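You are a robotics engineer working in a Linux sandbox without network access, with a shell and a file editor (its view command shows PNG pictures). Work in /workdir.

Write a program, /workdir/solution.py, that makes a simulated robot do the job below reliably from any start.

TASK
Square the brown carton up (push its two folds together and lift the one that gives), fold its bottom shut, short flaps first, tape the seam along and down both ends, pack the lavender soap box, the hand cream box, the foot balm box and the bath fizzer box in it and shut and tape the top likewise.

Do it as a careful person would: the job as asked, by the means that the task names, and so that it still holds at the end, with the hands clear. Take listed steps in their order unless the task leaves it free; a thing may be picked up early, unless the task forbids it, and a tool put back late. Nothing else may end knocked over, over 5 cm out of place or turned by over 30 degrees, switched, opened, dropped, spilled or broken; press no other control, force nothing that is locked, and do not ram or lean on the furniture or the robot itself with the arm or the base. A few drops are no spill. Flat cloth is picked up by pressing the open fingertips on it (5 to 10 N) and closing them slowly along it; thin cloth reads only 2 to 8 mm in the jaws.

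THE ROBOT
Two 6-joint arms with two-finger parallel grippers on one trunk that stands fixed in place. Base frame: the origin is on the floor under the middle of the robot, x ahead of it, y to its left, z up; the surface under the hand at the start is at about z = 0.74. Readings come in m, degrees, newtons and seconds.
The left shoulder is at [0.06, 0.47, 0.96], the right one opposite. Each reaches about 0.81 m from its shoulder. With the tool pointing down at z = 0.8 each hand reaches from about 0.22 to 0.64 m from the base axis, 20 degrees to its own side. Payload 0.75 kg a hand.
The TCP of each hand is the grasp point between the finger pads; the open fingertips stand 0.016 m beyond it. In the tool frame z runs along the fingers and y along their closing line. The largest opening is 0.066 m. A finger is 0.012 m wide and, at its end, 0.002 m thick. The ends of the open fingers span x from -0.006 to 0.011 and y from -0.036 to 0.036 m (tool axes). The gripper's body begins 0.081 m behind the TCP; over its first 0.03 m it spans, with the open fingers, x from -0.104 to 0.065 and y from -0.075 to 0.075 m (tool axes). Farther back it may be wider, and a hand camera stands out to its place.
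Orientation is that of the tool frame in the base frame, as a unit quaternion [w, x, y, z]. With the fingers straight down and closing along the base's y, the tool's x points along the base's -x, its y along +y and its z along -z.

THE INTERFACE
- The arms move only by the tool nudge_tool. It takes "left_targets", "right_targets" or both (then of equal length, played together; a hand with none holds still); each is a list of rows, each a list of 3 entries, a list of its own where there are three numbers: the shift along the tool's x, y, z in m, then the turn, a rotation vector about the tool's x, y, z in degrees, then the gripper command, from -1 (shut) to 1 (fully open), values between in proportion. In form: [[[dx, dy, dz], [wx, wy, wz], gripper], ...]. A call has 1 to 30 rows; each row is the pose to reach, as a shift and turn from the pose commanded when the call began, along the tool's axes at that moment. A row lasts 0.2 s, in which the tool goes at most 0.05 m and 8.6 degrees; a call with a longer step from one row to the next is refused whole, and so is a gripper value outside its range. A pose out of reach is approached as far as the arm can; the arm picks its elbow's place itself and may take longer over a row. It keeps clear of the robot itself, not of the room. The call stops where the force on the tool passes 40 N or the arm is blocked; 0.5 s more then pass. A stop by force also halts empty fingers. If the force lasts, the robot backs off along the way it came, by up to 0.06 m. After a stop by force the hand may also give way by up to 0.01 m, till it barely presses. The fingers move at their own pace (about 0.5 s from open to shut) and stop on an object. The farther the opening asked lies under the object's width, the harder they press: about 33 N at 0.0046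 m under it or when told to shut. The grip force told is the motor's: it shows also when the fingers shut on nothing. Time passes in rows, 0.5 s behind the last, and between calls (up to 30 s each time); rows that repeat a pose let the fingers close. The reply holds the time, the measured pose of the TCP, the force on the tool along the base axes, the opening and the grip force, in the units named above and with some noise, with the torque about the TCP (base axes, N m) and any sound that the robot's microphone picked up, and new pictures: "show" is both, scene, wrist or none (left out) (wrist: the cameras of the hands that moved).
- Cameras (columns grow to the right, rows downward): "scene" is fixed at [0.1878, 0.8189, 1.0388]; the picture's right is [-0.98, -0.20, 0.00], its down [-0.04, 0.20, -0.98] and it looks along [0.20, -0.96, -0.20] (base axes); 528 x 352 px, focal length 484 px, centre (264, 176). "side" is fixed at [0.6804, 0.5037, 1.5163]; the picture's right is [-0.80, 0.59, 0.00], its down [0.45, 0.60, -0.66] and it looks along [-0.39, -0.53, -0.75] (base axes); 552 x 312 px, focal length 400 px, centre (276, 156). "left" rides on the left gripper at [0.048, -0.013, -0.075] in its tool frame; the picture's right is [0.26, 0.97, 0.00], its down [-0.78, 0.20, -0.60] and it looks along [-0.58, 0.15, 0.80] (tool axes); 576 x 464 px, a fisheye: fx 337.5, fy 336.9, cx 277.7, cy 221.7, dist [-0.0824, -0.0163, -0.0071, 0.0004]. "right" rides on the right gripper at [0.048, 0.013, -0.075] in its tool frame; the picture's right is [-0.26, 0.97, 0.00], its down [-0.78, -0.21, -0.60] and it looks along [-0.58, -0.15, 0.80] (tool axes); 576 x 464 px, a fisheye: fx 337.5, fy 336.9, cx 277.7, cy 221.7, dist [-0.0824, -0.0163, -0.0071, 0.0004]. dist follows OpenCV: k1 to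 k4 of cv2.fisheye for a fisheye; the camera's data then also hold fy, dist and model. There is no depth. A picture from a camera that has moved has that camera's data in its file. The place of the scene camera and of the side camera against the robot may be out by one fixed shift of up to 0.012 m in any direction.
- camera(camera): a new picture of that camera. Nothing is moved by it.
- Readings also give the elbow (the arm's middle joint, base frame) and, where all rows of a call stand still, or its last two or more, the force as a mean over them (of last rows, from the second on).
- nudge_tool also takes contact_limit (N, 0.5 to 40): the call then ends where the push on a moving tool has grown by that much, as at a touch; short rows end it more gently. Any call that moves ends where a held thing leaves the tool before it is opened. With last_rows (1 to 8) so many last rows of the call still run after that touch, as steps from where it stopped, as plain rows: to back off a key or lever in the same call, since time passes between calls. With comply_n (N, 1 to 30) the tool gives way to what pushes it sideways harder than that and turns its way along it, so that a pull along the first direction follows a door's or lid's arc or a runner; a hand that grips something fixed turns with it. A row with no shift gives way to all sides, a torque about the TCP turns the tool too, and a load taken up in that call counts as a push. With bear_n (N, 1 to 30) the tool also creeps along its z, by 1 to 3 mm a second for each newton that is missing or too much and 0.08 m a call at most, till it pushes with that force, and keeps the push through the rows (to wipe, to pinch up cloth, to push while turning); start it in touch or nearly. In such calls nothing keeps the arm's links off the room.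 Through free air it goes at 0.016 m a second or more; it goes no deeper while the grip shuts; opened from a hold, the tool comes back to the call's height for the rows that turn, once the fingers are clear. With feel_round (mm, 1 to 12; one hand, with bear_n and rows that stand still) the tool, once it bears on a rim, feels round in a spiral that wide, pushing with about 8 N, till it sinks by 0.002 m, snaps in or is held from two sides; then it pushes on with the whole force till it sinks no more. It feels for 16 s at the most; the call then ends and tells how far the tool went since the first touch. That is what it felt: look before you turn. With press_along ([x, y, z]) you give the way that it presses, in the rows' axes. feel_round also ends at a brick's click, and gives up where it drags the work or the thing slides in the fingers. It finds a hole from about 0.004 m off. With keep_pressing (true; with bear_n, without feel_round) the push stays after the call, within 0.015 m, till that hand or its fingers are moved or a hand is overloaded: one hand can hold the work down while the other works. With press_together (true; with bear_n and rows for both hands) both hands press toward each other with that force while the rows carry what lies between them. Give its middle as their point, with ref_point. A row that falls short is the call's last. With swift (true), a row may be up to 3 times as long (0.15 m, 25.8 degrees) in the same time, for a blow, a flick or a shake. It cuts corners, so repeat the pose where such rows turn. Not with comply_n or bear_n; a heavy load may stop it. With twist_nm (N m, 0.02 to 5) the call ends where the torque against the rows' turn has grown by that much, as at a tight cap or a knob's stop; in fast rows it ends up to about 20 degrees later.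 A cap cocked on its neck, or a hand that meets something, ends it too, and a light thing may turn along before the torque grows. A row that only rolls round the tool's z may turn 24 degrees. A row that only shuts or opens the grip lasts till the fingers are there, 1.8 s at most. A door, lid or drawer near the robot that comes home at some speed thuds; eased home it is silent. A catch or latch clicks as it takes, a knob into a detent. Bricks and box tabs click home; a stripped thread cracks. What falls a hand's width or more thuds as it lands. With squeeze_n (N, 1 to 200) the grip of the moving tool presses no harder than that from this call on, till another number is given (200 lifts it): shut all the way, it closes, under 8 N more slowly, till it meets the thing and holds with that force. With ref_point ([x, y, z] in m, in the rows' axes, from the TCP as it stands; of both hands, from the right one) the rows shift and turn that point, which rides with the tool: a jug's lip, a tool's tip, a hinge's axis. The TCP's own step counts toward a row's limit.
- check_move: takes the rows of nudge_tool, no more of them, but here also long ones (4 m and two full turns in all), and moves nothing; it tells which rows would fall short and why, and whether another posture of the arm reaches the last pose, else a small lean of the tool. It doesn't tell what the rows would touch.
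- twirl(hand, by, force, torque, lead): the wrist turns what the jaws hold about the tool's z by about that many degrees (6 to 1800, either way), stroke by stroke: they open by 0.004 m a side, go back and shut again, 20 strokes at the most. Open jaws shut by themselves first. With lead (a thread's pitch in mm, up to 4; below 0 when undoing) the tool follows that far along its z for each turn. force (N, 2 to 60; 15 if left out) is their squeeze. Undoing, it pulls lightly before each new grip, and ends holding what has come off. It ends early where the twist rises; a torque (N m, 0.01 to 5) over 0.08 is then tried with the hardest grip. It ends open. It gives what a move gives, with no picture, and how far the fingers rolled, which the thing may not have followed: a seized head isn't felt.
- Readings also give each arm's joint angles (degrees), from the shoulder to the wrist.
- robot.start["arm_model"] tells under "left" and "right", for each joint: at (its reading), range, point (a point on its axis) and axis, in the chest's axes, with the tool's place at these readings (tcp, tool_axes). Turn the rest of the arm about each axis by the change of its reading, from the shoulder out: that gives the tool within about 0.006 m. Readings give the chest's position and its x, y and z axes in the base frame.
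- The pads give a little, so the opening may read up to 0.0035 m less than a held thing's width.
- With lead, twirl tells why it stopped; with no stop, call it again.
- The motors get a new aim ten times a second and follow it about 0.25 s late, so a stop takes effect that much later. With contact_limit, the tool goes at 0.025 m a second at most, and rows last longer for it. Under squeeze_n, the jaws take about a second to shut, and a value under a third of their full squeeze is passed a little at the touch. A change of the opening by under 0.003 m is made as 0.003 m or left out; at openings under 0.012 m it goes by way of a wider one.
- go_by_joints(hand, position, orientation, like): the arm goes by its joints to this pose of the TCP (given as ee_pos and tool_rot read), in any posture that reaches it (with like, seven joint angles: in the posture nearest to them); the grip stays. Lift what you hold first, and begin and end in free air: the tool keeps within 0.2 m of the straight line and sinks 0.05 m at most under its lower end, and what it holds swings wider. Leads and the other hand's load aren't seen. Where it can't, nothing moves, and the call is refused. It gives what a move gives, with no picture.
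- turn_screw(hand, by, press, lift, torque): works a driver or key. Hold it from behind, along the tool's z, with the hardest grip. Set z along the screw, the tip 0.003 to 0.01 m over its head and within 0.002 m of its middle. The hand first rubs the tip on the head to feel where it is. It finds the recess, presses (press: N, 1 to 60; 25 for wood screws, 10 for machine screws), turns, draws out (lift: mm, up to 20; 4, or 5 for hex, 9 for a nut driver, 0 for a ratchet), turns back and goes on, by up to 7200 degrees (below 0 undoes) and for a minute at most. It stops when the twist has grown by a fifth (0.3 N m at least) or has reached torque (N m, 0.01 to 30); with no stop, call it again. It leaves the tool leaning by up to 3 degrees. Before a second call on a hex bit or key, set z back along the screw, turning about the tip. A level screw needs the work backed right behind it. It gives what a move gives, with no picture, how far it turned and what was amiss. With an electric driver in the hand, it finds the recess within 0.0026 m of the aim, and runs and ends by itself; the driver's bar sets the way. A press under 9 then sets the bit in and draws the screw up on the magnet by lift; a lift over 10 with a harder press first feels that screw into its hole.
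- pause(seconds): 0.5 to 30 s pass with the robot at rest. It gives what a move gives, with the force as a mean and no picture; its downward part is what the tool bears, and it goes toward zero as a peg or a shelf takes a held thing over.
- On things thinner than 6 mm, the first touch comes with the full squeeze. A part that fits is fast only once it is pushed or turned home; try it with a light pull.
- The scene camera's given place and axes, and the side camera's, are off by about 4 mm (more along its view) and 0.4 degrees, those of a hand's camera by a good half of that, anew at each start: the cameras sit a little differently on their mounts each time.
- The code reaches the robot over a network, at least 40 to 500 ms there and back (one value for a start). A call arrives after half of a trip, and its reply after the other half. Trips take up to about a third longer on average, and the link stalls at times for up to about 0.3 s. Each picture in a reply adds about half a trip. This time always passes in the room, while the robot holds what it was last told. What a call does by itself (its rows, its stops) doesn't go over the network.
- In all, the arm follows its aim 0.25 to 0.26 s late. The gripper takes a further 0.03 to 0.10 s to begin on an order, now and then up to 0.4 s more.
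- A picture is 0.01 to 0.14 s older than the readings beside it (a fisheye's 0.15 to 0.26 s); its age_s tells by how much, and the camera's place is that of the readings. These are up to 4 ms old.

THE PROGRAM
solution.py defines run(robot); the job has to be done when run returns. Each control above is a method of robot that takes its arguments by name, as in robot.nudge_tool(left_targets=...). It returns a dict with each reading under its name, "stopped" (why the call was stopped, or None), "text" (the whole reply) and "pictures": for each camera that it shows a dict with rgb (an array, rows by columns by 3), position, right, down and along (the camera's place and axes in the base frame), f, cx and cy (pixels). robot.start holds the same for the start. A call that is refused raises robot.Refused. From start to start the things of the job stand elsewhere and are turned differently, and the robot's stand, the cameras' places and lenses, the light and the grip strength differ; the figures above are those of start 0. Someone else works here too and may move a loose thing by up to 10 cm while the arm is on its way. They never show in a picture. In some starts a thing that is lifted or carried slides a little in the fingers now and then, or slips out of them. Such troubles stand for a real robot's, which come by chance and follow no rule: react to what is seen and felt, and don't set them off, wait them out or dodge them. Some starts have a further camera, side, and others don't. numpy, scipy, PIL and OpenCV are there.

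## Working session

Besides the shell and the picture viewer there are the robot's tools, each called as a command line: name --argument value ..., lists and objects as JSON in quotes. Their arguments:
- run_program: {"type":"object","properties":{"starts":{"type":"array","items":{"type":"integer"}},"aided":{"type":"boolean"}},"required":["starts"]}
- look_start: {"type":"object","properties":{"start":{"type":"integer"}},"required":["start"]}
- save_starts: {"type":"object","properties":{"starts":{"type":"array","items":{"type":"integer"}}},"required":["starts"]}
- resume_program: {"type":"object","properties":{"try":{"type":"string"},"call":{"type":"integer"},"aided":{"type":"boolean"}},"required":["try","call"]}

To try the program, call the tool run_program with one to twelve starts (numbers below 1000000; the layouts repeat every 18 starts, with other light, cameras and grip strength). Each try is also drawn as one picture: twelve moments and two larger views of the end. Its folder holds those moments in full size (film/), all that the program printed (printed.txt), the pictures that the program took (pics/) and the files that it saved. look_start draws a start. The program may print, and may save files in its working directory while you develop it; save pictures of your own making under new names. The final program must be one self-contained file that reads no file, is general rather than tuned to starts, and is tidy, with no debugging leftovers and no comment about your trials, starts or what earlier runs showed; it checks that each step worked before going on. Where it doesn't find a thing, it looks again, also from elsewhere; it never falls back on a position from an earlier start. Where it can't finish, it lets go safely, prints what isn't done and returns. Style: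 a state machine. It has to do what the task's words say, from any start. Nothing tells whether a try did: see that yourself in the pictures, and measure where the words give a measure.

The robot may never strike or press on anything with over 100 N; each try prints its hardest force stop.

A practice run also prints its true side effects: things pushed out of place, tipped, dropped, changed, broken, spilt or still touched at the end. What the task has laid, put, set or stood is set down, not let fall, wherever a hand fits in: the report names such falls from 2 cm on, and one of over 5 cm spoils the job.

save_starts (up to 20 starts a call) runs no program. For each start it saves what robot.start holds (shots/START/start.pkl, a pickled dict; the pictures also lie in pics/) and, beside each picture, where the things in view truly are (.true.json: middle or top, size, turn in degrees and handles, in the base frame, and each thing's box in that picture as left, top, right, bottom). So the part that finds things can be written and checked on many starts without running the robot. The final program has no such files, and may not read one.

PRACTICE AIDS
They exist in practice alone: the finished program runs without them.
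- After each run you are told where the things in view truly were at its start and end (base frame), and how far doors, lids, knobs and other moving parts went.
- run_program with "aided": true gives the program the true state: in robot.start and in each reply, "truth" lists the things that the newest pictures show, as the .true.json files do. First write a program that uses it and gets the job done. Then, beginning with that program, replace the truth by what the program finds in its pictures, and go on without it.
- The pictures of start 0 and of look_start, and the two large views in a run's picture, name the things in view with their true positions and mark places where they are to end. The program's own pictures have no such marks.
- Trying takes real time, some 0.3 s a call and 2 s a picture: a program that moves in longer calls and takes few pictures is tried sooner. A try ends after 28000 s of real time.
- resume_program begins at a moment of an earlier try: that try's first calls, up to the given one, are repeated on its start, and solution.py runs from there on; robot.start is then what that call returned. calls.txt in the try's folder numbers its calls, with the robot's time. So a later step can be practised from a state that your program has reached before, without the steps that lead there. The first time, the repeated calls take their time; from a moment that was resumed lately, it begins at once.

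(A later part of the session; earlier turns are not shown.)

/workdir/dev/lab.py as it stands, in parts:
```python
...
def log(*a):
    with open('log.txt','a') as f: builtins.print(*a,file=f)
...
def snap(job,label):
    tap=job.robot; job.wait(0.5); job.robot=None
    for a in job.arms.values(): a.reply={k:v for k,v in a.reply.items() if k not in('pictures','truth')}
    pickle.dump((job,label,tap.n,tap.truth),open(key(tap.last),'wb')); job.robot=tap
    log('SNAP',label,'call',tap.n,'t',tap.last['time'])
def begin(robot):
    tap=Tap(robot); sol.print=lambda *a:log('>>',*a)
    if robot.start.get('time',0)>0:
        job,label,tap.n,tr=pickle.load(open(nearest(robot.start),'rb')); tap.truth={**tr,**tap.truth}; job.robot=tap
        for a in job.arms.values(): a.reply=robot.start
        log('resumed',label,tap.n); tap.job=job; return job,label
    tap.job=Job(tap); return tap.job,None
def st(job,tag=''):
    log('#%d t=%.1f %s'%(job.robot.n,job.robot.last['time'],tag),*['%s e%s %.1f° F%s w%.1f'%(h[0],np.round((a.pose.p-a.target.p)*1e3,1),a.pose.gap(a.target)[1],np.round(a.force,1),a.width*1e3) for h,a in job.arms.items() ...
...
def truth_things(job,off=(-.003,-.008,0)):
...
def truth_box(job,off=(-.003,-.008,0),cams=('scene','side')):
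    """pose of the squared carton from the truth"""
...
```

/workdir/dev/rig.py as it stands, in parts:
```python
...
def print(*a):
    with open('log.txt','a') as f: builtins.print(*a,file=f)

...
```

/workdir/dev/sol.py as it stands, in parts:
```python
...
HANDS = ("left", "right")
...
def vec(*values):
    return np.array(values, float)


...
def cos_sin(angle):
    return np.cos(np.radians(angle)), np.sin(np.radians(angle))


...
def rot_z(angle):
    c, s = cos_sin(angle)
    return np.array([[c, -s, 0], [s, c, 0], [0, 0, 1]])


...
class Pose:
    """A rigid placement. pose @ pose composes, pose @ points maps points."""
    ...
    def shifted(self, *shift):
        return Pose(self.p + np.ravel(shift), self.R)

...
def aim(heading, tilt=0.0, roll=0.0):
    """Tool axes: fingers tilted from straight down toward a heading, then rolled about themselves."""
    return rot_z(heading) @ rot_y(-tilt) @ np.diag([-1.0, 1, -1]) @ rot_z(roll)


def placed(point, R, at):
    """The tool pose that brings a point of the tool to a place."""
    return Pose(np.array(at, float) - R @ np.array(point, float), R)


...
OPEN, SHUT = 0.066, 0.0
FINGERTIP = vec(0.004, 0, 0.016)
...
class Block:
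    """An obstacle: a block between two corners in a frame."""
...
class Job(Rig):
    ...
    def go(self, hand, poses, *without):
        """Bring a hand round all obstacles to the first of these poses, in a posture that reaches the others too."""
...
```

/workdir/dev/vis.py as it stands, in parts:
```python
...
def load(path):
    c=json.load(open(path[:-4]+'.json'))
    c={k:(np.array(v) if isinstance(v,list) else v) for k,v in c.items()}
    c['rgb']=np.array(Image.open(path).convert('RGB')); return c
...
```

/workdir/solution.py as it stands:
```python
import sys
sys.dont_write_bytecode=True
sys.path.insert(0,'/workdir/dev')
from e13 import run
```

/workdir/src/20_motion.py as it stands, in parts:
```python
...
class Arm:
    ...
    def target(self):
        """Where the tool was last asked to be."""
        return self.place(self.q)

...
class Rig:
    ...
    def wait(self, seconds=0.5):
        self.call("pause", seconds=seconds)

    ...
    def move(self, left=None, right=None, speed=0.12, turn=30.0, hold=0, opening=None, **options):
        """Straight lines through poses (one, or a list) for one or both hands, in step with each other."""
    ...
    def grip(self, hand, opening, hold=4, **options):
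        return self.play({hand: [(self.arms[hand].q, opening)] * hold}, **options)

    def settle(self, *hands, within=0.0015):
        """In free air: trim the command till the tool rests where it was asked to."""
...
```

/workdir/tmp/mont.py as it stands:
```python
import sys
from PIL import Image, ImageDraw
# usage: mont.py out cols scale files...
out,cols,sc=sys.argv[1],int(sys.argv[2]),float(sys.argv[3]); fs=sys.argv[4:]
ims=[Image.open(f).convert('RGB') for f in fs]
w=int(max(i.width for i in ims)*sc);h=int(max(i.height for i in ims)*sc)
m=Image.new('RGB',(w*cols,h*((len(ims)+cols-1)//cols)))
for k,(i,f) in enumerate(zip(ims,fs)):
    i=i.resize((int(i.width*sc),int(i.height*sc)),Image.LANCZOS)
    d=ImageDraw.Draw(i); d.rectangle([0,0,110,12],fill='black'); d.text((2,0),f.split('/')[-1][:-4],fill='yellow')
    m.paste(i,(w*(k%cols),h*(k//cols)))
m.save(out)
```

```bash
cd /workdir && cat dev/lab.py dev/fake.py dev/e7.py dev/e11.py dev/e12.py dev/e14.py tmp/out.sh tmp/use.sh
```

```text
"""dev harness: call counting, truth log, snapshots for resume_program"""
import pickle, builtins, os, time
import numpy as np
import sol
from sol import *
from PIL import Image
np.set_printoptions(precision=3,suppress=True,linewidth=170)
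def log(*a):
    with open('log.txt','a') as f: builtins.print(*a,file=f)
class Tap:
    def __init__(s,robot):
        s._r=robot; s.start=robot.start; s.Refused=robot.Refused; s.n=0; s.truth={}; s.fresh=set(); s.last=robot.start; s.verbose=True
        s.take(robot.start)
    def take(s,r):
        if r.get('pictures') and 'truth' in r:
            s.truth.update({t['name']:t for t in r['truth']}); s.fresh={t['name'] for t in r['truth']}
        if 'right_ee_pos' in r: s.last=r
    def __getattr__(s,name):
        f=getattr(s._r,name)
        def g(**kw):
            s.n+=1
            try: r=f(**kw)
            except s.Refused as e:
                log('   REFUSED',s.n,name,e); raise
            s.take(r)
            if name!='camera' and getattr(s,'job',None) and not r.get('stopped'):
                with open('rec.txt','a') as f_:
                    for h,a in s.job.arms.items():
                        old=a.reply; a.reply=r; qr=a.read_joints(); a.reply=old; qs=inverse(h,a.sent,qr)
                        if qs is not None: builtins.print(s.n,int(h=='right'),*np.round(np.r_[qs,qr,r[h+'_ft_force'],r[h+'_ft_torque']],3),file=f_)
            if name!='camera':
                extra=[l for l in r['text'].split('\n') if l.strip() and not l.startswith(('time','left_','right_','chest','left joints allow','right joints allow','stops so far'))]
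                if extra and s.verbose: log('   !',s.n,' | '.join(extra)[:330])
            return r
        return g
def key(r): return '/workdir/snaps/%.1f_%s.pkl'%(r['time'],'_'.join('%.3f'%x for x in list(r['right_ee_pos'])+list(r['left_ee_pos'])))
def nearest(r):
    import glob
    me=np.r_[r['time']*.002,r['right_ee_pos'],r['left_ee_pos']]
    def d(f):
        v=np.array([float(x) for x in os.path.basename(f)[:-4].split('_')]); v[0]*=.002
        return round(np.abs(v-me).max()/.0015),-os.path.getmtime(f)
    f=min(glob.glob('/workdir/snaps/*.pkl'),key=d); assert d(f)[0]<3,(f,d(f)); return f
def snap(job,label):
    tap=job.robot; job.wait(0.5); job.robot=None
    for a in job.arms.values(): a.reply={k:v for k,v in a.reply.items() if k not in('pictures','truth')}
    pickle.dump((job,label,tap.n,tap.truth),open(key(tap.last),'wb')); job.robot=tap
    log('SNAP',label,'call',tap.n,'t',tap.last['time'])
def begin(robot):
    tap=Tap(robot); sol.print=lambda *a:log('>>',*a)
    if robot.start.get('time',0)>0:
        job,label,tap.n,tr=pickle.load(open(nearest(robot.start),'rb')); tap.truth={**tr,**tap.truth}; job.robot=tap
        for a in job.arms.values(): a.reply=robot.start
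        log('resumed',label,tap.n); tap.job=job; return job,label
    tap.job=Job(tap); return tap.job,None
def st(job,tag=''):
    log('#%d t=%.1f %s'%(job.robot.n,job.robot.last['time'],tag),*['%s e%s %.1f° F%s w%.1f'%(h[0],np.round((a.pose.p-a.target.p)*1e3,1),a.pose.gap(a.target)[1],np.round(a.force,1),a.width*1e3) for h,a in job.arms.items()])
def pic(job,cam,name=None):
    p=job.robot.camera(camera=cam)['pictures'][cam]
    Image.fromarray(p['rgb']).save('v_%03d_%s.png'%(job.robot.n,name or cam)); return p
def carton(job,cams=('side',),tag=''):
    fr=set(); tap=job.robot
    for c in cams: pic(job,c,c+('_'+tag if tag else '')); fr|=tap.fresh
    t=tap.truth; c=t.get('brown carton',{})
    log('   carton#%d'%tap.n,tag,'' if 'brown carton' in fr else 'STALE',c.get('centre'),c.get('yaw'),c.get('tilt'),' '.join('%s=%d'%(''.join(w[0] for w in n.split()[2:]),t[n]['now']) for n in sorted(fr) if 'now' in t[n]))
def keep(view,name):
    Image.fromarray(view.rgb).save('v_%s.png'%name); pickle.dump(view,open('v_%s.pkl'%name,'wb'))
def true_flat(job):
    i=job.robot.truth['brown carton inside']
    return on_table(*i['top'][:2],i['yaw'])@Pose((0,.045,0))
def steps(job,state,until=None):
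    """run the state machine with a snapshot before each state"""
    first=True
    while state is not None and state!=until:
        if not first: snap(job,state)
        first=False; t0=time.process_time()
        state=job.step(state); log('   cpu %.1f'%(time.process_time()-t0))
    if state is not None: snap(job,state)
    return state
def truth_things(job,off=(-.003,-.008,0)):
    t=job.robot.truth; job.things={}
    for a in job.arms.values():
        if not hasattr(a,'load'): a.load=np.zeros((0,3))
    for n,x in t.items():
        if 'size' in x and 'centre' in x and 'brown' not in n:
            fr=Pose(np.array(x['centre'])+off,rot_z(x['yaw'])); h=np.array(x['size'])/2
            if 'leaflet' in n:
                job.things[n]=[Block(fr@Pose((0,-h[1],-h[2]),rot_x(-32)),(-h[0],0,0),(h[0],.2,.32))]
            else: job.things[n]=[Block(fr,-h,h)]
def truth_box(job,off=(-.003,-.008,0),cams=('scene','side')):
    """pose of the squared carton from the truth"""
    seen={}
    for c in cams:
        pic(job,c); seen.update({n:job.robot.truth[n] for n in job.robot.fresh})
    P={n[13:] or 'front wall':np.array(x['centre'])+off for n,x in seen.items() if n.startswith('brown') and 'centre' in x}
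    M={'front wall':(0,.0717,0),'back wall':(0,-.0717,0),'left wall':(-.1017,0,0),'right wall':(.1017,0,0)}
    A=[M[n] for n in M if n in P]; B=[P[n] for n in M if n in P]
    for w in ('front','back','left','right'):
        for e,sg in (('top',1),('bottom',-1)):
            n='brown carton %s %s flap'%(w,e)
            if n in seen and 'pivot' in seen[n]:
                m=np.array(M[w+' wall']); A.append(m*(.07/.0717 if w in('front','back') else .1/.1017)+(0,0,sg*(.0505 if w in('front','back') else .047))); B.append(np.array(seen[n]['pivot'])+off)
    A,B=np.array(A),np.array(B); R=Rotation.align_vectors(B-B.mean(0),A-A.mean(0))[0].as_matrix(); box=Pose(B.mean(0)-R@A.mean(0),R)
    log('   box#%d'%job.robot.n,box.p,'yaw %.1f'%box.yaw,'up',box.R[2],'rms %.1f'%(1e3*np.std(box@A-B)),' '.join('%s=%d'%(''.join(w[0] for w in n.split()[2:]),x['now']) for n,x in sorted(seen.items()) if 'now' in x))
    return box
"""kinematic dry run: python3 dev/fake.py <module> <snap time prefix | startN>"""
import sys,glob,pickle,os,importlib
sys.dont_write_bytecode=True
sys.path.insert(0,'/workdir/dev')
from sol import *
import lab
class Fake:
    class Refused(Exception): pass
    def __init__(s,which):
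        base=pickle.load(open('/workdir/shots/%s/start.pkl'%(which[5:] if which.startswith('start') else 1),'rb')); s.pics=base['pictures']; s.truth=[]
        if which.startswith('start'):
            s.r=dict(base); j=Rig.__new__(Rig); j.arms={h:Arm(h,base) for h in HANDS}
        else:
            f=max(glob.glob('/workdir/snaps/%s_*'%which),key=os.path.getmtime); j,_,_,tr=pickle.load(open(f,'rb')); s.r=dict(j.arms['left'].reply); s.truth=list(tr.values())
        s.cmd={h:a.sent for h,a in j.arms.items()}; s.q={h:a.read_joints() for h,a in j.arms.items()}
        s.mount={h:Arm(h,base).read_pose().inv()@camera_pose(base['pictures'][h]) for h in HANDS}
        s.start=dict(s.r,truth=s.truth)
    def reply(s):
        for h in HANDS:
            x,y,z,w=Rotation.from_matrix(s.cmd[h].R).as_quat(); s.r[h+'_ee_pos']=s.cmd[h].p.tolist(); s.r[h+'_tool_rot']=[w,x,y,z]
            s.r[h+'_joint angles']=np.insert(s.q[h]*JOINT_SIGN[h],2,0).tolist()
        return dict(s.r,stopped=None,text='',pictures={})
    def nudge_tool(s,**kw):
        for h in HANDS:
            rows=kw.get(h+'_targets')
            if not rows: continue
            assert len(rows)<=30
            p0=last=s.cmd[h]
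            for sh,rv,g in rows:
                p=p0@Pose(sh,from_rotvec(rv)); d,a=last.gap(p)
                if d>.05 or a>8.6: raise s.Refused('step %.3f %.1f'%(d,a))
                q=inverse(h,p,s.q[h])
                if q is not None:
                    if np.abs(q-s.q[h]).max()>25: print('JOINT JUMP',h,np.round(s.q[h]),np.round(q))
                    s.q[h]=q
                last=p
            s.cmd[h]=last; s.r[h+'_width']=max((g+1)*.033,0); n=len(rows)
        s.r['time']+=.2*n+.7; return s.reply()
    def pause(s,seconds): s.r['time']+=seconds; return s.reply()
    def go_by_joints(s,hand,position,orientation,like=None):
        w,x,y,z=orientation; s.cmd[hand]=Pose(position,Rotation.from_quat([x,y,z,w]).as_matrix())
        s.q[hand]=inverse(hand,s.cmd[hand],np.delete(like,2)*JOINT_SIGN[hand]); return s.reply()
    def camera(s,camera):
        p=dict(s.pics.get(camera,s.pics['scene']))
        if camera in HANDS:
            c=s.cmd[camera]@s.mount[camera]; p.update(position=c.p,right=c.R[:,0],down=c.R[:,1],along=c.R[:,2])
        return dict(pictures={camera:p},text='',stopped=None,truth=s.truth)
if __name__=='__main__':
    os.makedirs('/tmp/fake',exist_ok=True); os.chdir('/tmp/fake'); open('log.txt','w').close()
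    lab.snap=lambda *a:None
    m=importlib.import_module(sys.argv[1]); m.snap=lab.snap
    f=Fake(sys.argv[2]); t0=f.r['time']; m.run(f); print('dry run ok, %.0f s'%(f.r['time']-t0))
from lab import *
ROLLER=vec(.1415,-.0505,.029)
def gun_at(at,heading,alpha):
    t=vec(*cos_sin(heading),0); n=vec(0,0,-1); W=np.array([t,n,np.cross(t,n)]).T   # travel, into surface, left
    return placed(ROLLER,W@rot_z(90-alpha),at)
def gtruth(s,hold,tag=''):
    pic(s,'side',tag); t=s.robot.truth['tape gun']; G=s.right.pose@hold.inv()
    log('   gun',tag,'fresh' if 'tape gun' in s.robot.fresh else 'STALE',t,'\n      expected handle',G@vec(-.094,-.018,.029)+(.003,.008,0),'centre',G@vec(0,0,.029)+(.003,.008,0))
def run(robot):
    s,label=begin(robot); G=on_table(.47-.003,-.43-.008,0)
    hold=placed(vec(0.003,0,-.009),aim(0,0),vec(-.058,-.018,.029))   # tool in gun frame
    log('low',(hold@np.array([[.01,0,.016],[-.002,0,.016]]))[:,2])
    T=G@hold
    s.move(right=T@Pose((0,0,-.08))); s.settle('right'); pic(s,'right')
    s.move(right=T,speed=.05); s.settle('right'); st(s,'at handle'); pic(s,'right')
    s.grip('right',SHUT,6); st(s,'gripped'); pic(s,'right'); gtruth(s,hold,'gripped')
    s.move(right=T.shifted(0,0,.1),speed=.05,hold=2); st(s,'lifted'); gtruth(s,hold,'lifted'); pic(s,'right')
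    s.move(right=T.shifted(-.03,0.05,.28))
    P=lambda x,y,z,a:gun_at(vec(x,y,TABLE+z),90,a)@hold
    s.swing('right',[s.right.solve(P(.42,-.25,.1,-29),s.right.q)]); s.wait(); st(s,'upright'); log(s.right.q); gtruth(s,hold,'upright'); pic(s,'right')
    s.move(left=placed(FINGERTIP,aim(-75,60),vec(.40,.02,.86)),hold=2); pic(s,'left')
    s.hold=hold; snap(s,'held')
from lab import *
END=vec(.004,0,.016)
def run(robot):
    s,label=begin(robot); truth_things(s)
    F=s.flat; y=F.yaw; s.things['carton']=[Block(F,(-.1,-.121,0),(.24,.121,.013))]
    RL=aim(y,41,-90); RR=aim(y+180,36,0); PL=vec(.004,np.sign(RL[2,1])*.002,.016); PR=vec(-.002,0,.016)
    L=lambda x,z,f=(0,0,0):s.left.pushing(placed(PL,RL,F@vec(x,0,z)),F.R@vec(*f))
    Rr=lambda x,z,f=(0,0,0):s.right.pushing(placed(PR,RR,F@vec(x,0,z)),F.R@vec(*f))
    tipR=lambda:F.inv()@(s.right.pose@PR); tipL=lambda:F.inv()@(s.left.pose@PL)
    def S(tag,look=True):
        st(s,tag); log('    tips',tipL()*1e3,tipR()*1e3,'span %.1f'%(1e3*np.linalg.norm(tipR()-tipL())))
        if look: carton(s,('scene',),tag)
    s.grip('left',SHUT,1)
    s.go('left',L(-.107,.03)); s.go('right',Rr(.246,.03)); s.settle('left','right')
    s.move(left=L(-.107,.0025,(0,0,-4)),right=Rr(.246,.007,(0,0,-7)),speed=.025); S('down',False)
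    s.move(left=L(-.090,.0025,(10,0,-4)),right=Rr(.246,.007,(-3,0,-7)),speed=.02); S('touch'); pic(s,'right')
    a=tipL()[0]; b=tipR()[0]
    for f,z in ((9,.025),(13,.03),(17,.03),(21,.03),(25,.03)):
        s.move(left=L(a,.0025,(max(f*.7,10),0,-5)),right=Rr(b-.001,z,(-f,0,-.08*f)),speed=.03,hold=1); S('f%d'%f)
        if s.robot.truth['brown carton left wall']['now']>6: break
        if tipR()[0]-tipL()[0]<.325: return
    else: return
    def arc(th,f):
        c,sn=cos_sin(th); B=vec(.2+.14*c,0,.14*sn); u=unit(B)
        return Rr(a+.2+.14*c,.0035+.14*sn,-f*u)
    for th in (25,45,65,90):
        s.move(left=L(a,.0025,(f*.5,0,-4)),right=arc(th,f),speed=.04); S('th%d'%th)
    pic(s,'right')
    snap(s,'popped')
from lab import *
END=vec(.004,0,.016)
def grasp_pose(box,side,roll,raise_,offset,gap):
    """hand at the end wall; side -1 = left wall. roll about box x (0: bracket toward box -y)"""
    R0=np.array([[0,1,0],[0,0,-side],[-side,0,0]],float).T   # tool x, y, z in box frame
    R=rot_x(roll)@R0@rot_y(raise_)
    return box@placed(END,R,vec(side*(.1035+.006*abs(cos_sin(raise_)[1])+gap),*offset))
def run(robot):
    s,label=begin(robot); truth_things(s)
    F=s.flat; y=F.yaw
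    RL=aim(y,41,-90); RR=aim(y+180,36,0); PL=vec(.004,np.sign(RL[2,1])*.002,.016); PR=vec(-.002,0,.016)
    tipR=lambda:F.inv()@(s.right.pose@PR); tipL=lambda:F.inv()@(s.left.pose@PL)
    Rr=lambda x,z,f=(0,0,0):s.right.pushing(placed(PR,RR,F@vec(x,0,z)),F.R@vec(*f))
    def S(tag,look=True):
        st(s,tag); log('    tips',tipL()*1e3,tipR()*1e3)
        if look: carton(s,('scene',),tag)
    a=tipL()[0]
    def arc(th,fx,fz):
        c,sn=cos_sin(th); return Rr(a+.2+.14*c,.0045+.14*sn,(-fx,0,-fz))
    s.move(right=[arc(t,2,1) for t in (75,60,45,33)]+[arc(33,0,0).shifted(F.R@vec(.03,0,.05))],left=placed(PL,RL,F@vec(a,0,-.003)),speed=.06); S('sprung')
    RV=aim(y+180,22,90); PV=vec(.004,np.sign(RV[2,1])*.034,.016); PR=PV; RR=RV
    def cage(th,fx,fz,back=0,up=0):
        c,sn=cos_sin(th); ahead=np.interp(th,(68,90,135),(.071,.058,.034))
        return s.right.pushing(placed(PV,RV,F@vec(a+.2+.14*c-ahead+back,0,.007+.14*sn+up)),F.R@vec(-fx,0,-fz))
    s.move(right=cage(40,0,0,.025,.05)); s.move(right=cage(40,0,0,.02,.005),speed=.06); S('caged')
    s.move(left=s.left.pushing(placed(PL,RL,F@vec(a,0,.0025)),F.R@vec(5,0,-4)),right=[cage(t,7,3) for t in (45,58,70,82)]+[cage(94,8,5),cage(94,7,18)],speed=.06); S('94')
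    s.move(left=[placed(PL,RL,F@vec(a-d,0,z)) for d,z in ((.02,.015),(.06,.09),(.17,.25))],speed=.15); S('alone')
    mid=tipR()[0]; side=tipR()[1]
    def round_(th,fx,fz):
        c,sn=cos_sin(th); return s.right.pushing(placed(PV,RV,F@vec(mid+.14*c,side,.007+.14*sn)),F.R@vec(-fx,0,-fz))
    s.move(right=[round_(100,5,18),round_(112,3,16)],speed=.05); S('112')
    for k in range(3):
        th=180-np.degrees(np.arcsin(min(1,(tipR()[2]-.007)/.14))); log('felt',th)
        if th>132: break
        if th>104: mid=tipR()[0]-.14*cos_sin(th)[0]
        s.move(right=[round_(t,1,12) for t in np.linspace(max(th,112),136,4)[1:]],speed=.05); S('135')
    s.wait(4); mid=tipR()[0]-.14*cos_sin(th)[0]
    s.move(right=[round_(t,0,2) for t in (125,112,100,88)]+[round_(86,0,0).shifted(0,0,.06)],speed=.05)
    s.box=truth_box(s); snap(s,'turn')
    if abs(s.robot.truth['brown carton left wall']['now']-90)>12: return
    box=s.box; s.things['carton']=[Block(box,(-.104,-.074,-.121),(.104,.074,.121))]
    off=(-.012,0)
    def hands(b,gap,f=0): return [s.arms[h].pushing(grasp_pose(b,sd,40,35,off,gap),-sd*f*b.R[:,0]) for h,sd in zip(HANDS,(-1,1))]
    def turned(a,lift):
        R=rot_z(wrap(-88-box.yaw)*a/90)@box.R@rot_x(-a); c=np.array([(0,y,z) for y in (-.0735,.0735) for z in (-.121,.121)])@R.T
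        return Pose((*(box.p[:2]+(vec(.39,-.08)-box.p[:2])*a/90),TABLE-c[:,2].min()+lift),R)
    log('ends up',(box.R@rot_x(-90))[2])
    way=[turned(a,.025) for a in range(0,91,10)]+[turned(90,-.002)]
    for i,h in enumerate(HANDS): s.go(h,[hands(box,.03)[i]]+[hands(b,0)[i] for b in way])
    s.settle('left','right'); s.move(*hands(box,0,6),speed=.03,hold=1); st(s,'squeezed'); pic(s,'scene')
    s.move(*[[hands(b,0,6)[i] for b in way[:6]] for i in (0,1)],speed=.06,turn=20); st(s,'half'); truth_box(s,cams=('scene',))
    s.move(*[[hands(b,0,6)[i] for b in way[6:]] for i in (0,1)],speed=.06,turn=20); st(s,'down'); truth_box(s,cams=('scene',))
    s.move(*hands(way[-1],.04),speed=.04); s.box=truth_box(s); snap(s,'flaps')
from lab import *
def pinch_pose(box,a,depth=0.0,x=0.):
    c,sn=cos_sin(a); z=vec(-sn,0,c); xx=vec(c,0,sn)
    return box@Pose((x,-.0717,-.111+depth),np.array([xx,np.cross(z,xx),z]).T)
def run(robot):
    s,label=begin(robot); truth_things(s)
    box=s.box; s.things['carton']=[Block(box,(-.104,-.074,-.121),(.104,.074,.121))]
    s.grip('left',OPEN,1)
    T=lambda d,z,f=0:s.right.pushing(placed(FINGERTIP,aim(box.yaw+90,0,0),box@vec(0.02,-.0735-z,d)),vec(0,0,-f))
    s.go('right',T(0,.03)); s.settle('right'); s.move(right=T(0,0,7),speed=.03); st(s,'on top')
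    s.move(right=T(.03,0,7),speed=.03); st(s,'dragged'); s.move(right=T(.03,.05)); box=truth_box(s)
    s.things['carton']=[Block(box,(-.104,-.074,-.121),(.104,.074,.121))]
    hold=box.inv()@pinch_pose(box,32)
    def turned(a,lift):
        R=rot_z(wrap(-90-box.yaw)*a/90)@box.R@rot_x(-a); c=np.array([(0,y,z) for y in (-.0735,.0735) for z in (-.121,.121)])@R.T
        return Pose((*(box.p[:2]+(vec(.38,-.10)-box.p[:2])*a/90),TABLE-c[:,2].min()+lift),R)
    way=[turned(a,.015) for a in range(10,91,10)]+[turned(90,-.002)]
    s.grip('right',.04,1)
    s.go('right',[box@hold@Pose((0,0,-.05)),box@hold]+[b@hold for b in way]); s.settle('right'); log(s.right.q)
    s.move(right=box@hold,speed=.05); s.settle('right'); pic(s,'right'); s.grip('right',SHUT,4); st(s,'pinched')
    for part in (way[:3],way[3:6],way[6:9],way[9:]):
        s.move(right=[b@hold for b in part],speed=.08,turn=25); st(s); t=truth_box(s,cams=('scene',)); b=part[-1]
        log('    off',(b.inv()@t).p*1e3,to_rotvec((b.inv()@t).R),s.right.q)
    s.grip('right',.04,3); s.move(right=s.right.target@Pose((0,0,-.06)),speed=.06); s.box=truth_box(s); snap(s,'flaps')
#!/bin/bash
# out.sh cols scale [glob]: newest run's log and montage
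d=$(ls -d /workdir/runs/* | sort | tail -1); cut -c1-${W:-190} $d/log.txt; python3 /workdir/tmp/mont.py /workdir/tmp/a.png $1 $2 $d/${3:-v_*.png}
#!/bin/bash
printf "import sys\nsys.dont_write_bytecode=True\nsys.path.insert(0,'/workdir/dev')\nfrom $1 import run\n" > /workdir/solution.py
```

View /workdir/start0/pics/000_side.png

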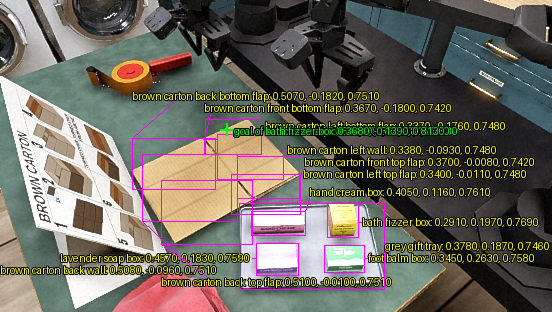

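```bash
cd /workdir && ls runs/025_start1 && tail -5 runs/025_start1/log.txt | cut -c1-200 && python3 -c "
import json
d=json.load(open('shots/1/pics/000_side.true.json')) if __import__('os').path.exists('shots/1/pics/000_side.true.json') else None
print(type(d))
for x in (d if isinstance(d,list) else d.get('things',[])): print(x)
" | cut -c1-330; ls shots/1 shots/1/pics; nproc
```

```text
calls.txt
film
film.png
log.txt
pics
printed.txt
rec.txt
solution.py
v_077_scene_sprung.png
v_080_scene_caged.png
v_082_scene_94.png
v_084_scene_alone.png
v_086_scene_112.png
v_088_scene_135.png
v_091_scene.png
v_092_side.png
v_104_scene.png
v_106_scene.png
v_108_scene.png
v_110_scene.png
v_111_side.png
   ! 107 stopped in row 15 (right hand): the force on the tool passed its limit at 44 N (the readings are from after the stop); the commanded pose is now the measured one
#107 t=251.6 down l e[ 1.8 -0.4  2.1] 1.4° F[-0.5 -1.2  2.9] w0.0 r e[ 5.  -0.7 -1. ] 1.6° F[ 0.2 -1.7  4.7] w64.2
   box#108 [ 0.437 -0.057  0.811] yaw -107.5 up [-0.079 -0.997 -0.001] rms 6.1 bbf=3 btf=0 bw=105 fbf=1 lbf=0 ltf=0 lw=74 rbf=0 rtf=0 rw=74
   box#111 [ 0.443 -0.076  0.804] yaw -108.8 up [-0.372 -0.926 -0.063] rms 16.1 bbf=1 btf=0 bw=132 fbf=1 lbf=0 ltf=0 lw=47 rbf=0 rtf=0 rw=47
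SNAP flaps call 112 t 257.3
<class 'dict'>
{'name': 'brown carton', 'centre': [0.446, -0.038, 0.742], 'size': [0.2, 0.101, 0.004], 'yaw': -105.0, 'tilt': 0, 'foot_top_z': [0.74, 0.743]}
{'name': 'lavender soap box', 'centre': [0.355, 0.338, 0.759], 'size': [0.082, 0.054, 0.03], 'yaw': -62.0, 'tilt': 0, 'foot_top_z': [0.744, 0.774], 'box': [218, 115, 240, 136]}
{'name': 'brown carton inside', 'top': [0.403, -0.027, 0.813], 'size': [0.188, 0.128], 'yaw': -105.0}
{'name': 'hand cream box', 'centre': [0.432, 0.373, 0.761], 'size': [0.115, 0.036, 0.034], 'yaw': -62.0, 'tilt': 0, 'foot_top_z': [0.744, 0.778], 'box': [231, 106, 260, 127]}
{'name': 'foot balm box', 'centre': [0.416, 0.214, 0.758], 'size': [0.072, 0.044, 0.028], 'yaw': -62.0, 'tilt': 0, 'foot_top_z': [0.744, 0.772], 'box': [241, 131, 266, 152]}
{'name': 'bath fizzer box', 'centre': [0.494, 0.247, 0.769], 'size': [0.052, 0.052, 0.05], 'yaw': -62.0, 'tilt': 0, 'foot_top_z': [0.744, 0.794], 'box': [262, 117, 284, 141]}
{'name': 'brown carton left bottom flap', 'centre': [0.374, 0.012, 0.748], 'handles': [[0.342, -0.003, 0.749]], 'moves': 'turns', 'axis': [-0.26, -0.97, 0.03], 'pivot': [0.408, 0.003, 0.748], 'now': 0.0, 'shut_open': [90.0, 0.0], 'box': [248, 171, 275, 205]}
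{'name': 'brown carton front bottom flap', 'centre': [0.362, -0.016, 0.742], 'handles': [[0.344, 0.022, 0.742]], 'moves': 'turns', 'axis': [0.26, 0.97, 0.0], 'pivot': [0.397, -0.025, 0.742], 'now': 0.0, 'shut_open': [90.0, 0.0], 'box': [246, 173, 274, 206]}
{'name': 'brown carton left wall', 'centre': [0.454, -0.009, 0.748], 'moves': 'turns', 'axis': [-0.97, 0.26, 0.0], 'pivot': [0.436, -0.077, 0.749], 'now': 2.0, 'shut_open': [90.0, 0.0], 'box': [271, 169, 310, 204]}
{'name': 'brown carton back bottom flap', 'centre': [0.327, -0.152, 0.751], 'handles': [[0.292, -0.176, 0.751]], 'moves': 'turns', 'axis': [-0.26, -0.97, 0.0], 'pivot': [0.361, -0.161, 0.751], 'now': 0.0, 'shut_open': [90.0, 0.0], 'box': [247, 205, 282, 274]}
{'name': 'brown carton back wall', 'centre': [0.41, -0.174, 0.751], 'moves': 'turns', 'axis': [-0.97, 0.26, 0.0], 'pivot': [0.385, -0.27, 0.749], 'now': 178.0, 'shut_open': [90.0, 0.0], 'box': [274, 201, 329, 272]}
{'name': 'brown carton right bottom flap', 'centre': [0.323, -0.182, 0.744], 'handles': [[0.302, -0.153, 0.743]], 'moves': 'turns', 'axis': [0.26, 0.97, -0.03], 'pivot': [0.357, -0.191, 0.744], 'now': -0.0, 'shut_open': [90.0, 0.0], 'box': [251, 271, 281, 275]}
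{'name': 'brown carton left top flap', 'centre': [0.533, -0.03, 0.748], 'handles': [[0.56, -0.037, 0.748]], 'moves': 'turns', 'axis': [0.26, 0.97, -0.03], 'pivot': [0.499, -0.021, 0.748], 'now': 0.0, 'shut_open': [90.0, 0.0], 'box': [303, 168, 337, 201]}
{'name': 'brown carton front top flap', 'centre': [0.529, -0.06, 0.742], 'handles': [[0.556, -0.067, 0.742]], 'moves': 'turns', 'axis': [-0.26, -0.97, 0.0], 'pivot': [0.495, -0.051, 0.742], 'now': 0.0, 'shut_open': [90.0, 0.0], 'box': [313, 170, 337, 202]}
{'name': 'brown carton right wall', 'centre': [0.402, -0.203, 0.744], 'moves': 'turns', 'axis': [-0.97, 0.26, 0.0], 'pivot': [0.42, -0.135, 0.743], 'now': 2.0, 'shut_open': [90.0, 0.0], 'box': [283, 269, 326, 273]}
{'name': 'brown carton back top flap', 'centre': [0.494, -0.196, 0.751], 'handles': [[0.52, -0.203, 0.751]], 'moves': 'turns', 'axis': [0.26, 0.97, 0.0], 'pivot': [0.459, -0.187, 0.751], 'now': 0.0, 'shut_open': [90.0, 0.0], 'box': [313, 200, 359, 267]}
shots/1:
pics
start.pkl

shots/1/pics:
000_left.json
000_left.png
000_left.true.json
000_right.json
000_right.png
000_right.true.json
000_scene.json
000_scene.png
000_scene.true.json
000_side.json
000_side.png
000_side.true.json
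2
```

```bash
cd /workdir && python3 - <<'E'
s=open('dev/e14.py').read()
s=s.replace("aim(box.yaw+90,0,0),box@vec(0.02,-.0735-z,d)","aim(box.yaw+180,20,90),box@vec(0.03,-.0735-z,d)").replace("T(.03,","T(-.03,")
open('dev/e14.py','w').write(s)
E
python3 dev/fake.py e14 212.9 && tmp/use.sh e14
```

```text
dry run ok, 36 s
```

resume_program --try "025_start1" --call 93 --aided true

```text
start 1: the program ran to its end; ended at 264 s after 35 calls; force stops 0; side effects: none; picture: runs/028_start1/film.png
truly, at the start (base frame, m): brown carton middle [0.446, -0.038, 0.742], turned -105.0 degrees; lavender soap box middle [0.355, 0.338, 0.759], turned -62.0 degrees; brown carton inside top [0.403, -0.027, 0.813], turned -105.0 degrees; hand cream box middle [0.432, 0.373, 0.761], turned -62.0 degrees; foot balm box middle [0.416, 0.214, 0.758], turned -62.0 degrees; bath fizzer box middle [0.494, 0.247, 0.769], turned -62.0 degrees; brown carton left bottom flap middle [0.374, 0.012, 0.748], turned to 0.0 degrees (shut 90.0, open 0.0); brown carton front bottom flap middle [0.362, -0.016, 0.742], turned to 0.0 degrees (shut 90.0, open 0.0); brown carton left wall middle [0.454, -0.009, 0.748], turned to 2.0 degrees (shut 90.0, open 0.0); brown carton back bottom flap middle [0.327, -0.152, 0.751], turned to 0.0 degrees (shut 90.0, open 0.0); brown carton back wall middle [0.41, -0.174, 0.751], turned to 178.0 degrees (shut 90.0, open 0.0); brown carton right bottom flap middle [0.323, -0.182, 0.744], turned to -0.0 degrees (shut 90.0, open 0.0); brown carton left top flap middle [0.533, -0.03, 0.748], turned to 0.0 degrees (shut 90.0, open 0.0); brown carton front top flap middle [0.529, -0.06, 0.742], turned to 0.0 degrees (shut 90.0, open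 0.0); brown carton right wall middle [0.402, -0.203, 0.744], turned to 2.0 degrees (shut 90.0, open 0.0); brown carton back top flap middle [0.494, -0.196, 0.751], turned to 0.0 degrees (shut 90.0, open 0.0)
truly, at the end (base frame, m): brown carton middle [0.302, -0.088, 0.861], turned -90.0 degrees; lavender soap box middle [0.355, 0.338, 0.759], turned -62.0 degrees; brown carton inside top [0.374, -0.087, 0.906], turned -90.0 degrees; hand cream box middle [0.432, 0.373, 0.761], turned -62.0 degrees; foot balm box middle [0.416, 0.214, 0.758], turned -62.0 degrees; bath fizzer box middle [0.494, 0.247, 0.769], turned -62.0 degrees; brown carton back bottom flap middle [0.446, -0.094, 0.948], turned to -0.4 degrees (shut 90.0, open 0.0); brown carton right bottom flap middle [0.374, -0.193, 0.944], turned to -0.0 degrees (shut 90.0, open 0.0); brown carton back wall middle [0.445, -0.094, 0.861], turned to 92.9 degrees (shut 90.0, open 0.0); brown carton front bottom flap middle [0.302, -0.088, 0.948], turned to 1.0 degrees (shut 90.0, open 0.0); brown carton left bottom flap middle [0.373, 0.011, 0.944], turned to -0.0 degrees (shut 90.0, open 0.0); brown carton right wall middle [0.374, -0.193, 0.861], turned to 87.1 degrees (shut 90.0, open 0.0); brown carton left wall middle [0.373, 0.011, 0.861], turned to 87.1 degrees (shut 90.0, open 0.0); brown carton back top flap middle [0.445, -0.094, 0.775], turned to 0.0 degrees (shut 90.0, open 0.0); brown carton right top flap middle [0.374, -0.193, 0.779], turned to -0.0 degrees (shut 90.0, open 0.0); brown carton front top flap middle [0.302, -0.088, 0.775], turned to 0.4 degrees (shut 90.0, open 0.0)
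truly, parts that move: brown carton left bottom flap turns from 90 (shut) to 0 (open) degrees: 0 at the start, 0 to 0 on the way, -0 at the end; brown carton front bottom flap turns from 90 (shut) to 0 (open) degrees: 0 at the start, 0 to 1.4 on the way, 1 at the end; brown carton left wall turns from 90 (shut) to 0 (open) degrees: 2 at the start, 2 to 94.8 on the way, 87.1 at the end; brown carton back bottom flap turns from 90 (shut) to 0 (open) degrees: 0 at the start, -1.4 to 2.7 on the way, -0.4 at the end; brown carton back wall turns from 90 (shut) to 0 (open) degrees: 178 at the start, 85.2 to 178 on the way, 92.9 at the end; brown carton right bottom flap turns from 90 (shut) to 0 (open) degrees: -0 at the start, -0 to -0 on the way, -0 at the end; brown carton left top flap turns from 90 (shut) to 0 (open) degrees: 0 at the start, 0 to 0 on the way, -0 at the end; brown carton front top flap turns from 90 (shut) to 0 (open) degrees: 0 at the start, 0 to 0.4 on the way, 0.4 at the end
```

```bash
cd /workdir && W=170 tmp/out.sh 3 0.8
```

```text
resumed turn 93
#99 t=222.0 on top l e[-1.  -2.4 -3.2] 0.6° F[ 4.4 -1.8  0.6] w65.8 r e[ 2.2 10.1 26.2] 3.8° F[ 4.2  5.2 24.1] w63.6
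#100 t=223.8 dragged l e[-1.1 -2.5 -3.2] 0.6° F[ 3.9 -1.6  0.6] w65.8 r e[23.2 -9.6 27.7] 4.4° F[ 8.5  0.  18.4] w64.7
   box#103 [ 0.441 -0.068  0.814] yaw -110.2 up [-0.014 -1.     0.003] rms 1.2 bbf=0 btf=0 bw=92 fbf=1 lbf=0 ltf=0 lw=87 rbf=0 rtf=0 rw=87
[  82.915   42.15   108.485 -106.867   81.367   62.635]
#115 t=246.8 pinched l e[-0.8 -2.5 -0.6] 0.4° F[-0.3  0.4 -1.2] w65.8 r e[ 0.2 -1.3 -1.1] 0.9° F[ 0.8  2.9 -0.6] w2.6
#116 t=249.6  l e[-0.8 -2.5 -0.6] 0.4° F[ 0.9  0.  -1. ] w65.8 r e[-3.1 -5.4 -5.5] 0.8° F[ 0.3 -0.1 -4.2] w2.4
   box#117 [ 0.415 -0.082  0.871] yaw -104.6 up [-0.017 -0.854 -0.52 ] rms 1.3 bbf=0 btf=0 bw=92 fbf=1 lbf=0 ltf=0 lw=87 rbf=0 rtf=0 rw=87
    off [ 5.013  9.635 -0.379] [-1.445  0.876  0.707] [ 65.869  11.194 112.256 -91.797  38.604  41.254]
#118 t=252.7  l e[-0.8 -2.5 -0.5] 0.3° F[ 1.8 -0.6 -0.2] w65.8 r e[-7.3 -5.4 -3.8] 1.0° F[-3.6 -2.9 -1.6] w2.4
   box#119 [ 0.389 -0.091  0.891] yaw -97.7 up [-0.009 -0.49  -0.871] rms 1.4 bbf=0 btf=0 bw=92 fbf=1 lbf=0 ltf=0 lw=87 rbf=0 rtf=0 rw=87
    off [ 3.514 12.69  -0.576] [-0.771  0.734  0.671] [ 46.688   7.378  97.725  -2.192  31.447 -43.794]
#120 t=255.9  l e[-0.9 -2.5 -0.3] 0.3° F[ 0.  -0.5 -0.4] w65.8 r e[-8.2 -2.4 -0.9] 0.9° F[-6.6 -3.4 -2.2] w2.4
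   box#121 [ 0.37  -0.099  0.872] yaw -90.6 up [-0.004 -0.018 -1.   ] rms 1.3 bbf=-1 btf=0 bw=92 fbf=1 lbf=0 ltf=0 lw=87 rbf=0 rtf=0 rw=87
    off [-0.489 10.014  3.684] [0.915 0.59  0.615] [ 32.643  26.651  72.516  30.187  64.889 -66.575]
#122 t=257.6  l e[-0.9 -2.5 -0.3] 0.3° F[1.  0.3 0.2] w65.8 r e[-5.9 -1.3  4. ] 0.9° F[2.4 0.7 6.3] w2.4
   box#123 [ 0.371 -0.099  0.862] yaw -90.6 up [ 0.002  0.002 -1.   ] rms 1.4 bbf=0 btf=0 bw=92 fbf=1 lbf=0 ltf=0 lw=87 rbf=0 rtf=0 rw=87
    off [-0.817  8.639 -2.528] [-0.259  0.923  0.551] [ 32.643  27.312  74.732  30.912  62.411 -68.208]
   box#127 [ 0.371 -0.099  0.861] yaw -90.7 up [ 0.003 -0.002 -1.   ] rms 1.4 bbf=0 btf=0 bw=92 fbf=1 ftf=0 lbf=0 lw=87 rbf=0 rtf=0 rw=87
SNAP flaps call 128 t 263.8
```

View /workdir/tmp/a.png

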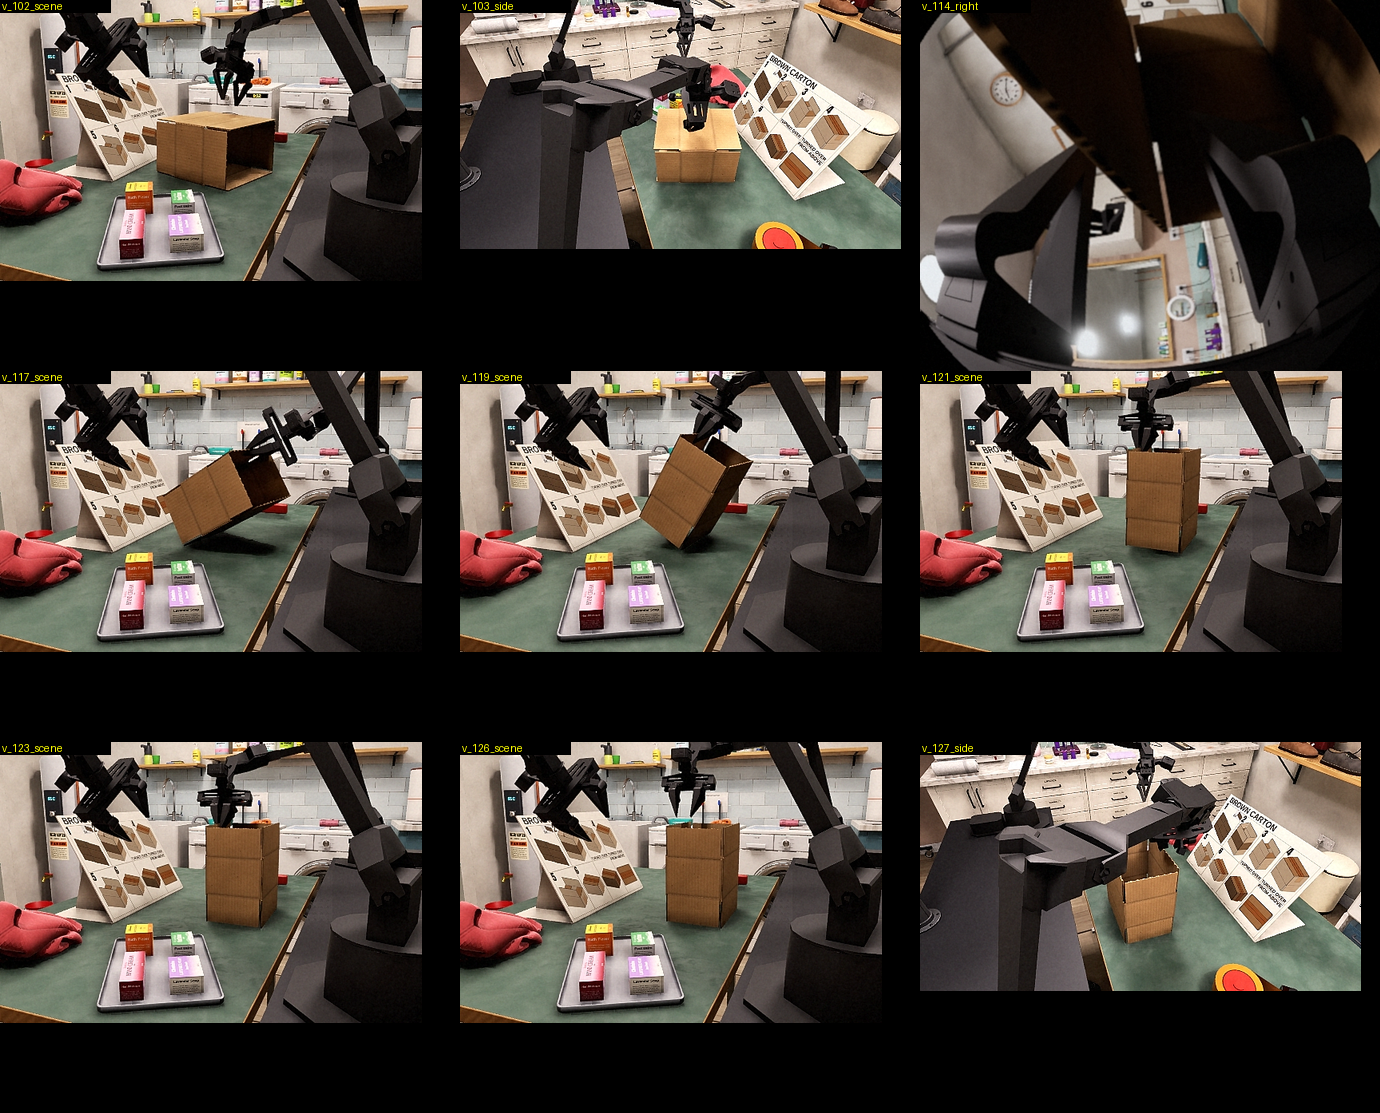

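```bash
cd /workdir
cat > dev/e15.py <<'E'
from lab import *
def upframe(box):
    return Pose((*box.p[:2],box.p[2]+.0505),rot_z(box.yaw))
def run(robot):
    s,label=begin(robot); truth_things(s)
    box=s.box; s.things['carton']=[Block(box,(-.104,-.074,-.121),(.104,.074,.121))]
    U=upframe(box); y=U.yaw
    s.move(right=s.right.target.shifted(0,0,.03),opening=SHUT); s.grip('left',SHUT,1)
    def short(h,th,r,out=0.):
        sd=-1 if h=='left' else 1; c,sn=cos_sin(th)
        return placed(FINGERTIP,aim(y+(180 if sd>0 else 0),20,-90*sd),U@vec(sd*(.1-r*sn+(.004+out)*c),0,-.0035+r*c+(.003+out)*sn))
    def both(way,**k): s.move(*[[short(h,*w) for w in way] for h in HANDS],**k)
    for h in HANDS: s.go(h,[short(h,0,.05,.03),short(h,90,.04),short(h,135,.03)]); log(h,s.arms[h].q)
    s.settle(*HANDS)
    def T(tag): st(s,tag); truth_box(s,cams=('scene','side'))
    both([(0,.05),(15,.05),(30,.05)],speed=.04); T('30')
    both([(50,.05),(70,.045),(90,.04)],speed=.05); T('90')
    both([(60,.045),(30,.05),(10,.05,.01)],speed=.06); T('back')
    both([(30,.05),(60,.045),(90,.04)],speed=.06); s.wait(30); T('90 held')
    both([(60,.045),(30,.05),(10,.05,.01)],speed=.06); T('back')
    both([(30,.05),(60,.045),(90,.035),(115,.03),(140,.03)],speed=.05); T('140')
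    both([(115,.03),(90,.035),(60,.05),(30,.08)],speed=.06); T('back'); s.wait(10); T('later')
    s.box=truth_box(s); snap(s,'long')
E
python3 dev/fake.py e15 263.8 && grep -E "^(left|right)" /tmp/fake/log.txt; tmp/use.sh e15
```

```text
dry run ok, 73 s
left [-50.73   22.646  77.047 -13.995  65.388 134.185]
right [  27.111    3.19   105.666   19.852   62.942 -159.985]
```

```bash
cd /workdir && sed -i 's/20,-90\*sd)/20,90*sd)/' dev/e15.py && python3 dev/fake.py e15 263.8 && grep -E "^(left|right)" /tmp/fake/log.txt
```

```text
dry run ok, 68 s
left [-49.986  23.704  75.37  -14.126  66.167 -45.199]
right [ 26.529   4.451 104.051  19.867  63.463  19.569]
```

resume_program --try "028_start1" --call 128 --aided true

```text
start 1: the program ran to its end; ended at 347 s after 34 calls; force stops 0; side effects: none; picture: runs/029_start1/film.png
truly, at the start (base frame, m): brown carton middle [0.446, -0.038, 0.742], turned -105.0 degrees; lavender soap box middle [0.355, 0.338, 0.759], turned -62.0 degrees; brown carton inside top [0.403, -0.027, 0.813], turned -105.0 degrees; hand cream box middle [0.432, 0.373, 0.761], turned -62.0 degrees; foot balm box middle [0.416, 0.214, 0.758], turned -62.0 degrees; bath fizzer box middle [0.494, 0.247, 0.769], turned -62.0 degrees; brown carton left bottom flap middle [0.374, 0.012, 0.748], turned to 0.0 degrees (shut 90.0, open 0.0); brown carton front bottom flap middle [0.362, -0.016, 0.742], turned to 0.0 degrees (shut 90.0, open 0.0); brown carton left wall middle [0.454, -0.009, 0.748], turned to 2.0 degrees (shut 90.0, open 0.0); brown carton back bottom flap middle [0.327, -0.152, 0.751], turned to 0.0 degrees (shut 90.0, open 0.0); brown carton back wall middle [0.41, -0.174, 0.751], turned to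 178.0 degrees (shut 90.0, open 0.0); brown carton right bottom flap middle [0.323, -0.182, 0.744], turned to -0.0 degrees (shut 90.0, open 0.0); brown carton left top flap middle [0.533, -0.03, 0.748], turned to 0.0 degrees (shut 90.0, open 0.0); brown carton front top flap middle [0.529, -0.06, 0.742], turned to 0.0 degrees (shut 90.0, open 0.0); brown carton right wall middle [0.402, -0.203, 0.744], turned to 2.0 degrees (shut 90.0, open 0.0); brown carton back top flap middle [0.494, -0.196, 0.751], turned to 0.0 degrees (shut 90.0, open 0.0)
truly, at the end (base frame, m): brown carton middle [0.308, -0.087, 0.861], turned -91.0 degrees; lavender soap box middle [0.355, 0.338, 0.759], turned -62.0 degrees; brown carton inside top [0.379, -0.088, 0.906], turned -91.0 degrees; hand cream box middle [0.432, 0.373, 0.761], turned -62.0 degrees; foot balm box middle [0.416, 0.214, 0.758], turned -62.0 degrees; bath fizzer box middle [0.494, 0.247, 0.769], turned -62.0 degrees; brown carton right bottom flap middle [0.379, -0.162, 0.926], turned to 60.6 degrees (shut 90.0, open 0.0); brown carton left bottom flap middle [0.379, -0.019, 0.927], turned to 57.8 degrees (shut 90.0, open 0.0); brown carton front bottom flap middle [0.308, -0.087, 0.948], turned to 1.0 degrees (shut 90.0, open 0.0); brown carton back bottom flap middle [0.451, -0.095, 0.948], turned to -0.3 degrees (shut 90.0, open 0.0); brown carton right wall middle [0.378, -0.193, 0.861], turned to 87.7 degrees (shut 90.0, open 0.0); brown carton left wall middle [0.381, 0.011, 0.861], turned to 87.7 degrees (shut 90.0, open 0.0); brown carton back wall middle [0.451, -0.095, 0.861], turned to 92.3 degrees (shut 90.0, open 0.0); brown carton right top flap middle [0.377, -0.193, 0.779], turned to -0.0 degrees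 (shut 90.0, open 0.0); brown carton left top flap middle [0.381, 0.011, 0.779], turned to -0.0 degrees (shut 90.0, open 0.0); brown carton back top flap middle [0.45, -0.095, 0.775], turned to 1.4 degrees (shut 90.0, open 0.0)
truly, parts that move: brown carton left bottom flap turns from 90 (shut) to 0 (open) degrees: 0 at the start, 0 to 109.1 on the way, 57.8 at the end; brown carton front bottom flap turns from 90 (shut) to 0 (open) degrees: 0 at the start, 0 to 1.4 on the way, 1 at the end; brown carton left wall turns from 90 (shut) to 0 (open) degrees: 2 at the start, 2 to 94.8 on the way, 87.7 at the end; brown carton back bottom flap turns from 90 (shut) to 0 (open) degrees: 0 at the start, -1.4 to 2.7 on the way, -0.3 at the end; brown carton back wall turns from 90 (shut) to 0 (open) degrees: 178 at the start, 85.2 to 178 on the way, 92.3 at the end; brown carton right bottom flap turns from 90 (shut) to 0 (open) degrees: -0 at the start, -0 to 113.6 on the way, 60.6 at the end; brown carton left top flap turns from 90 (shut) to 0 (open) degrees: 0 at the start, 0 to 0 on the way, -0 at the end; brown carton front top flap turns from 90 (shut) to 0 (open) degrees: 0 at the start, 0 to 0.9 on the way, 0.9 at the end
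```

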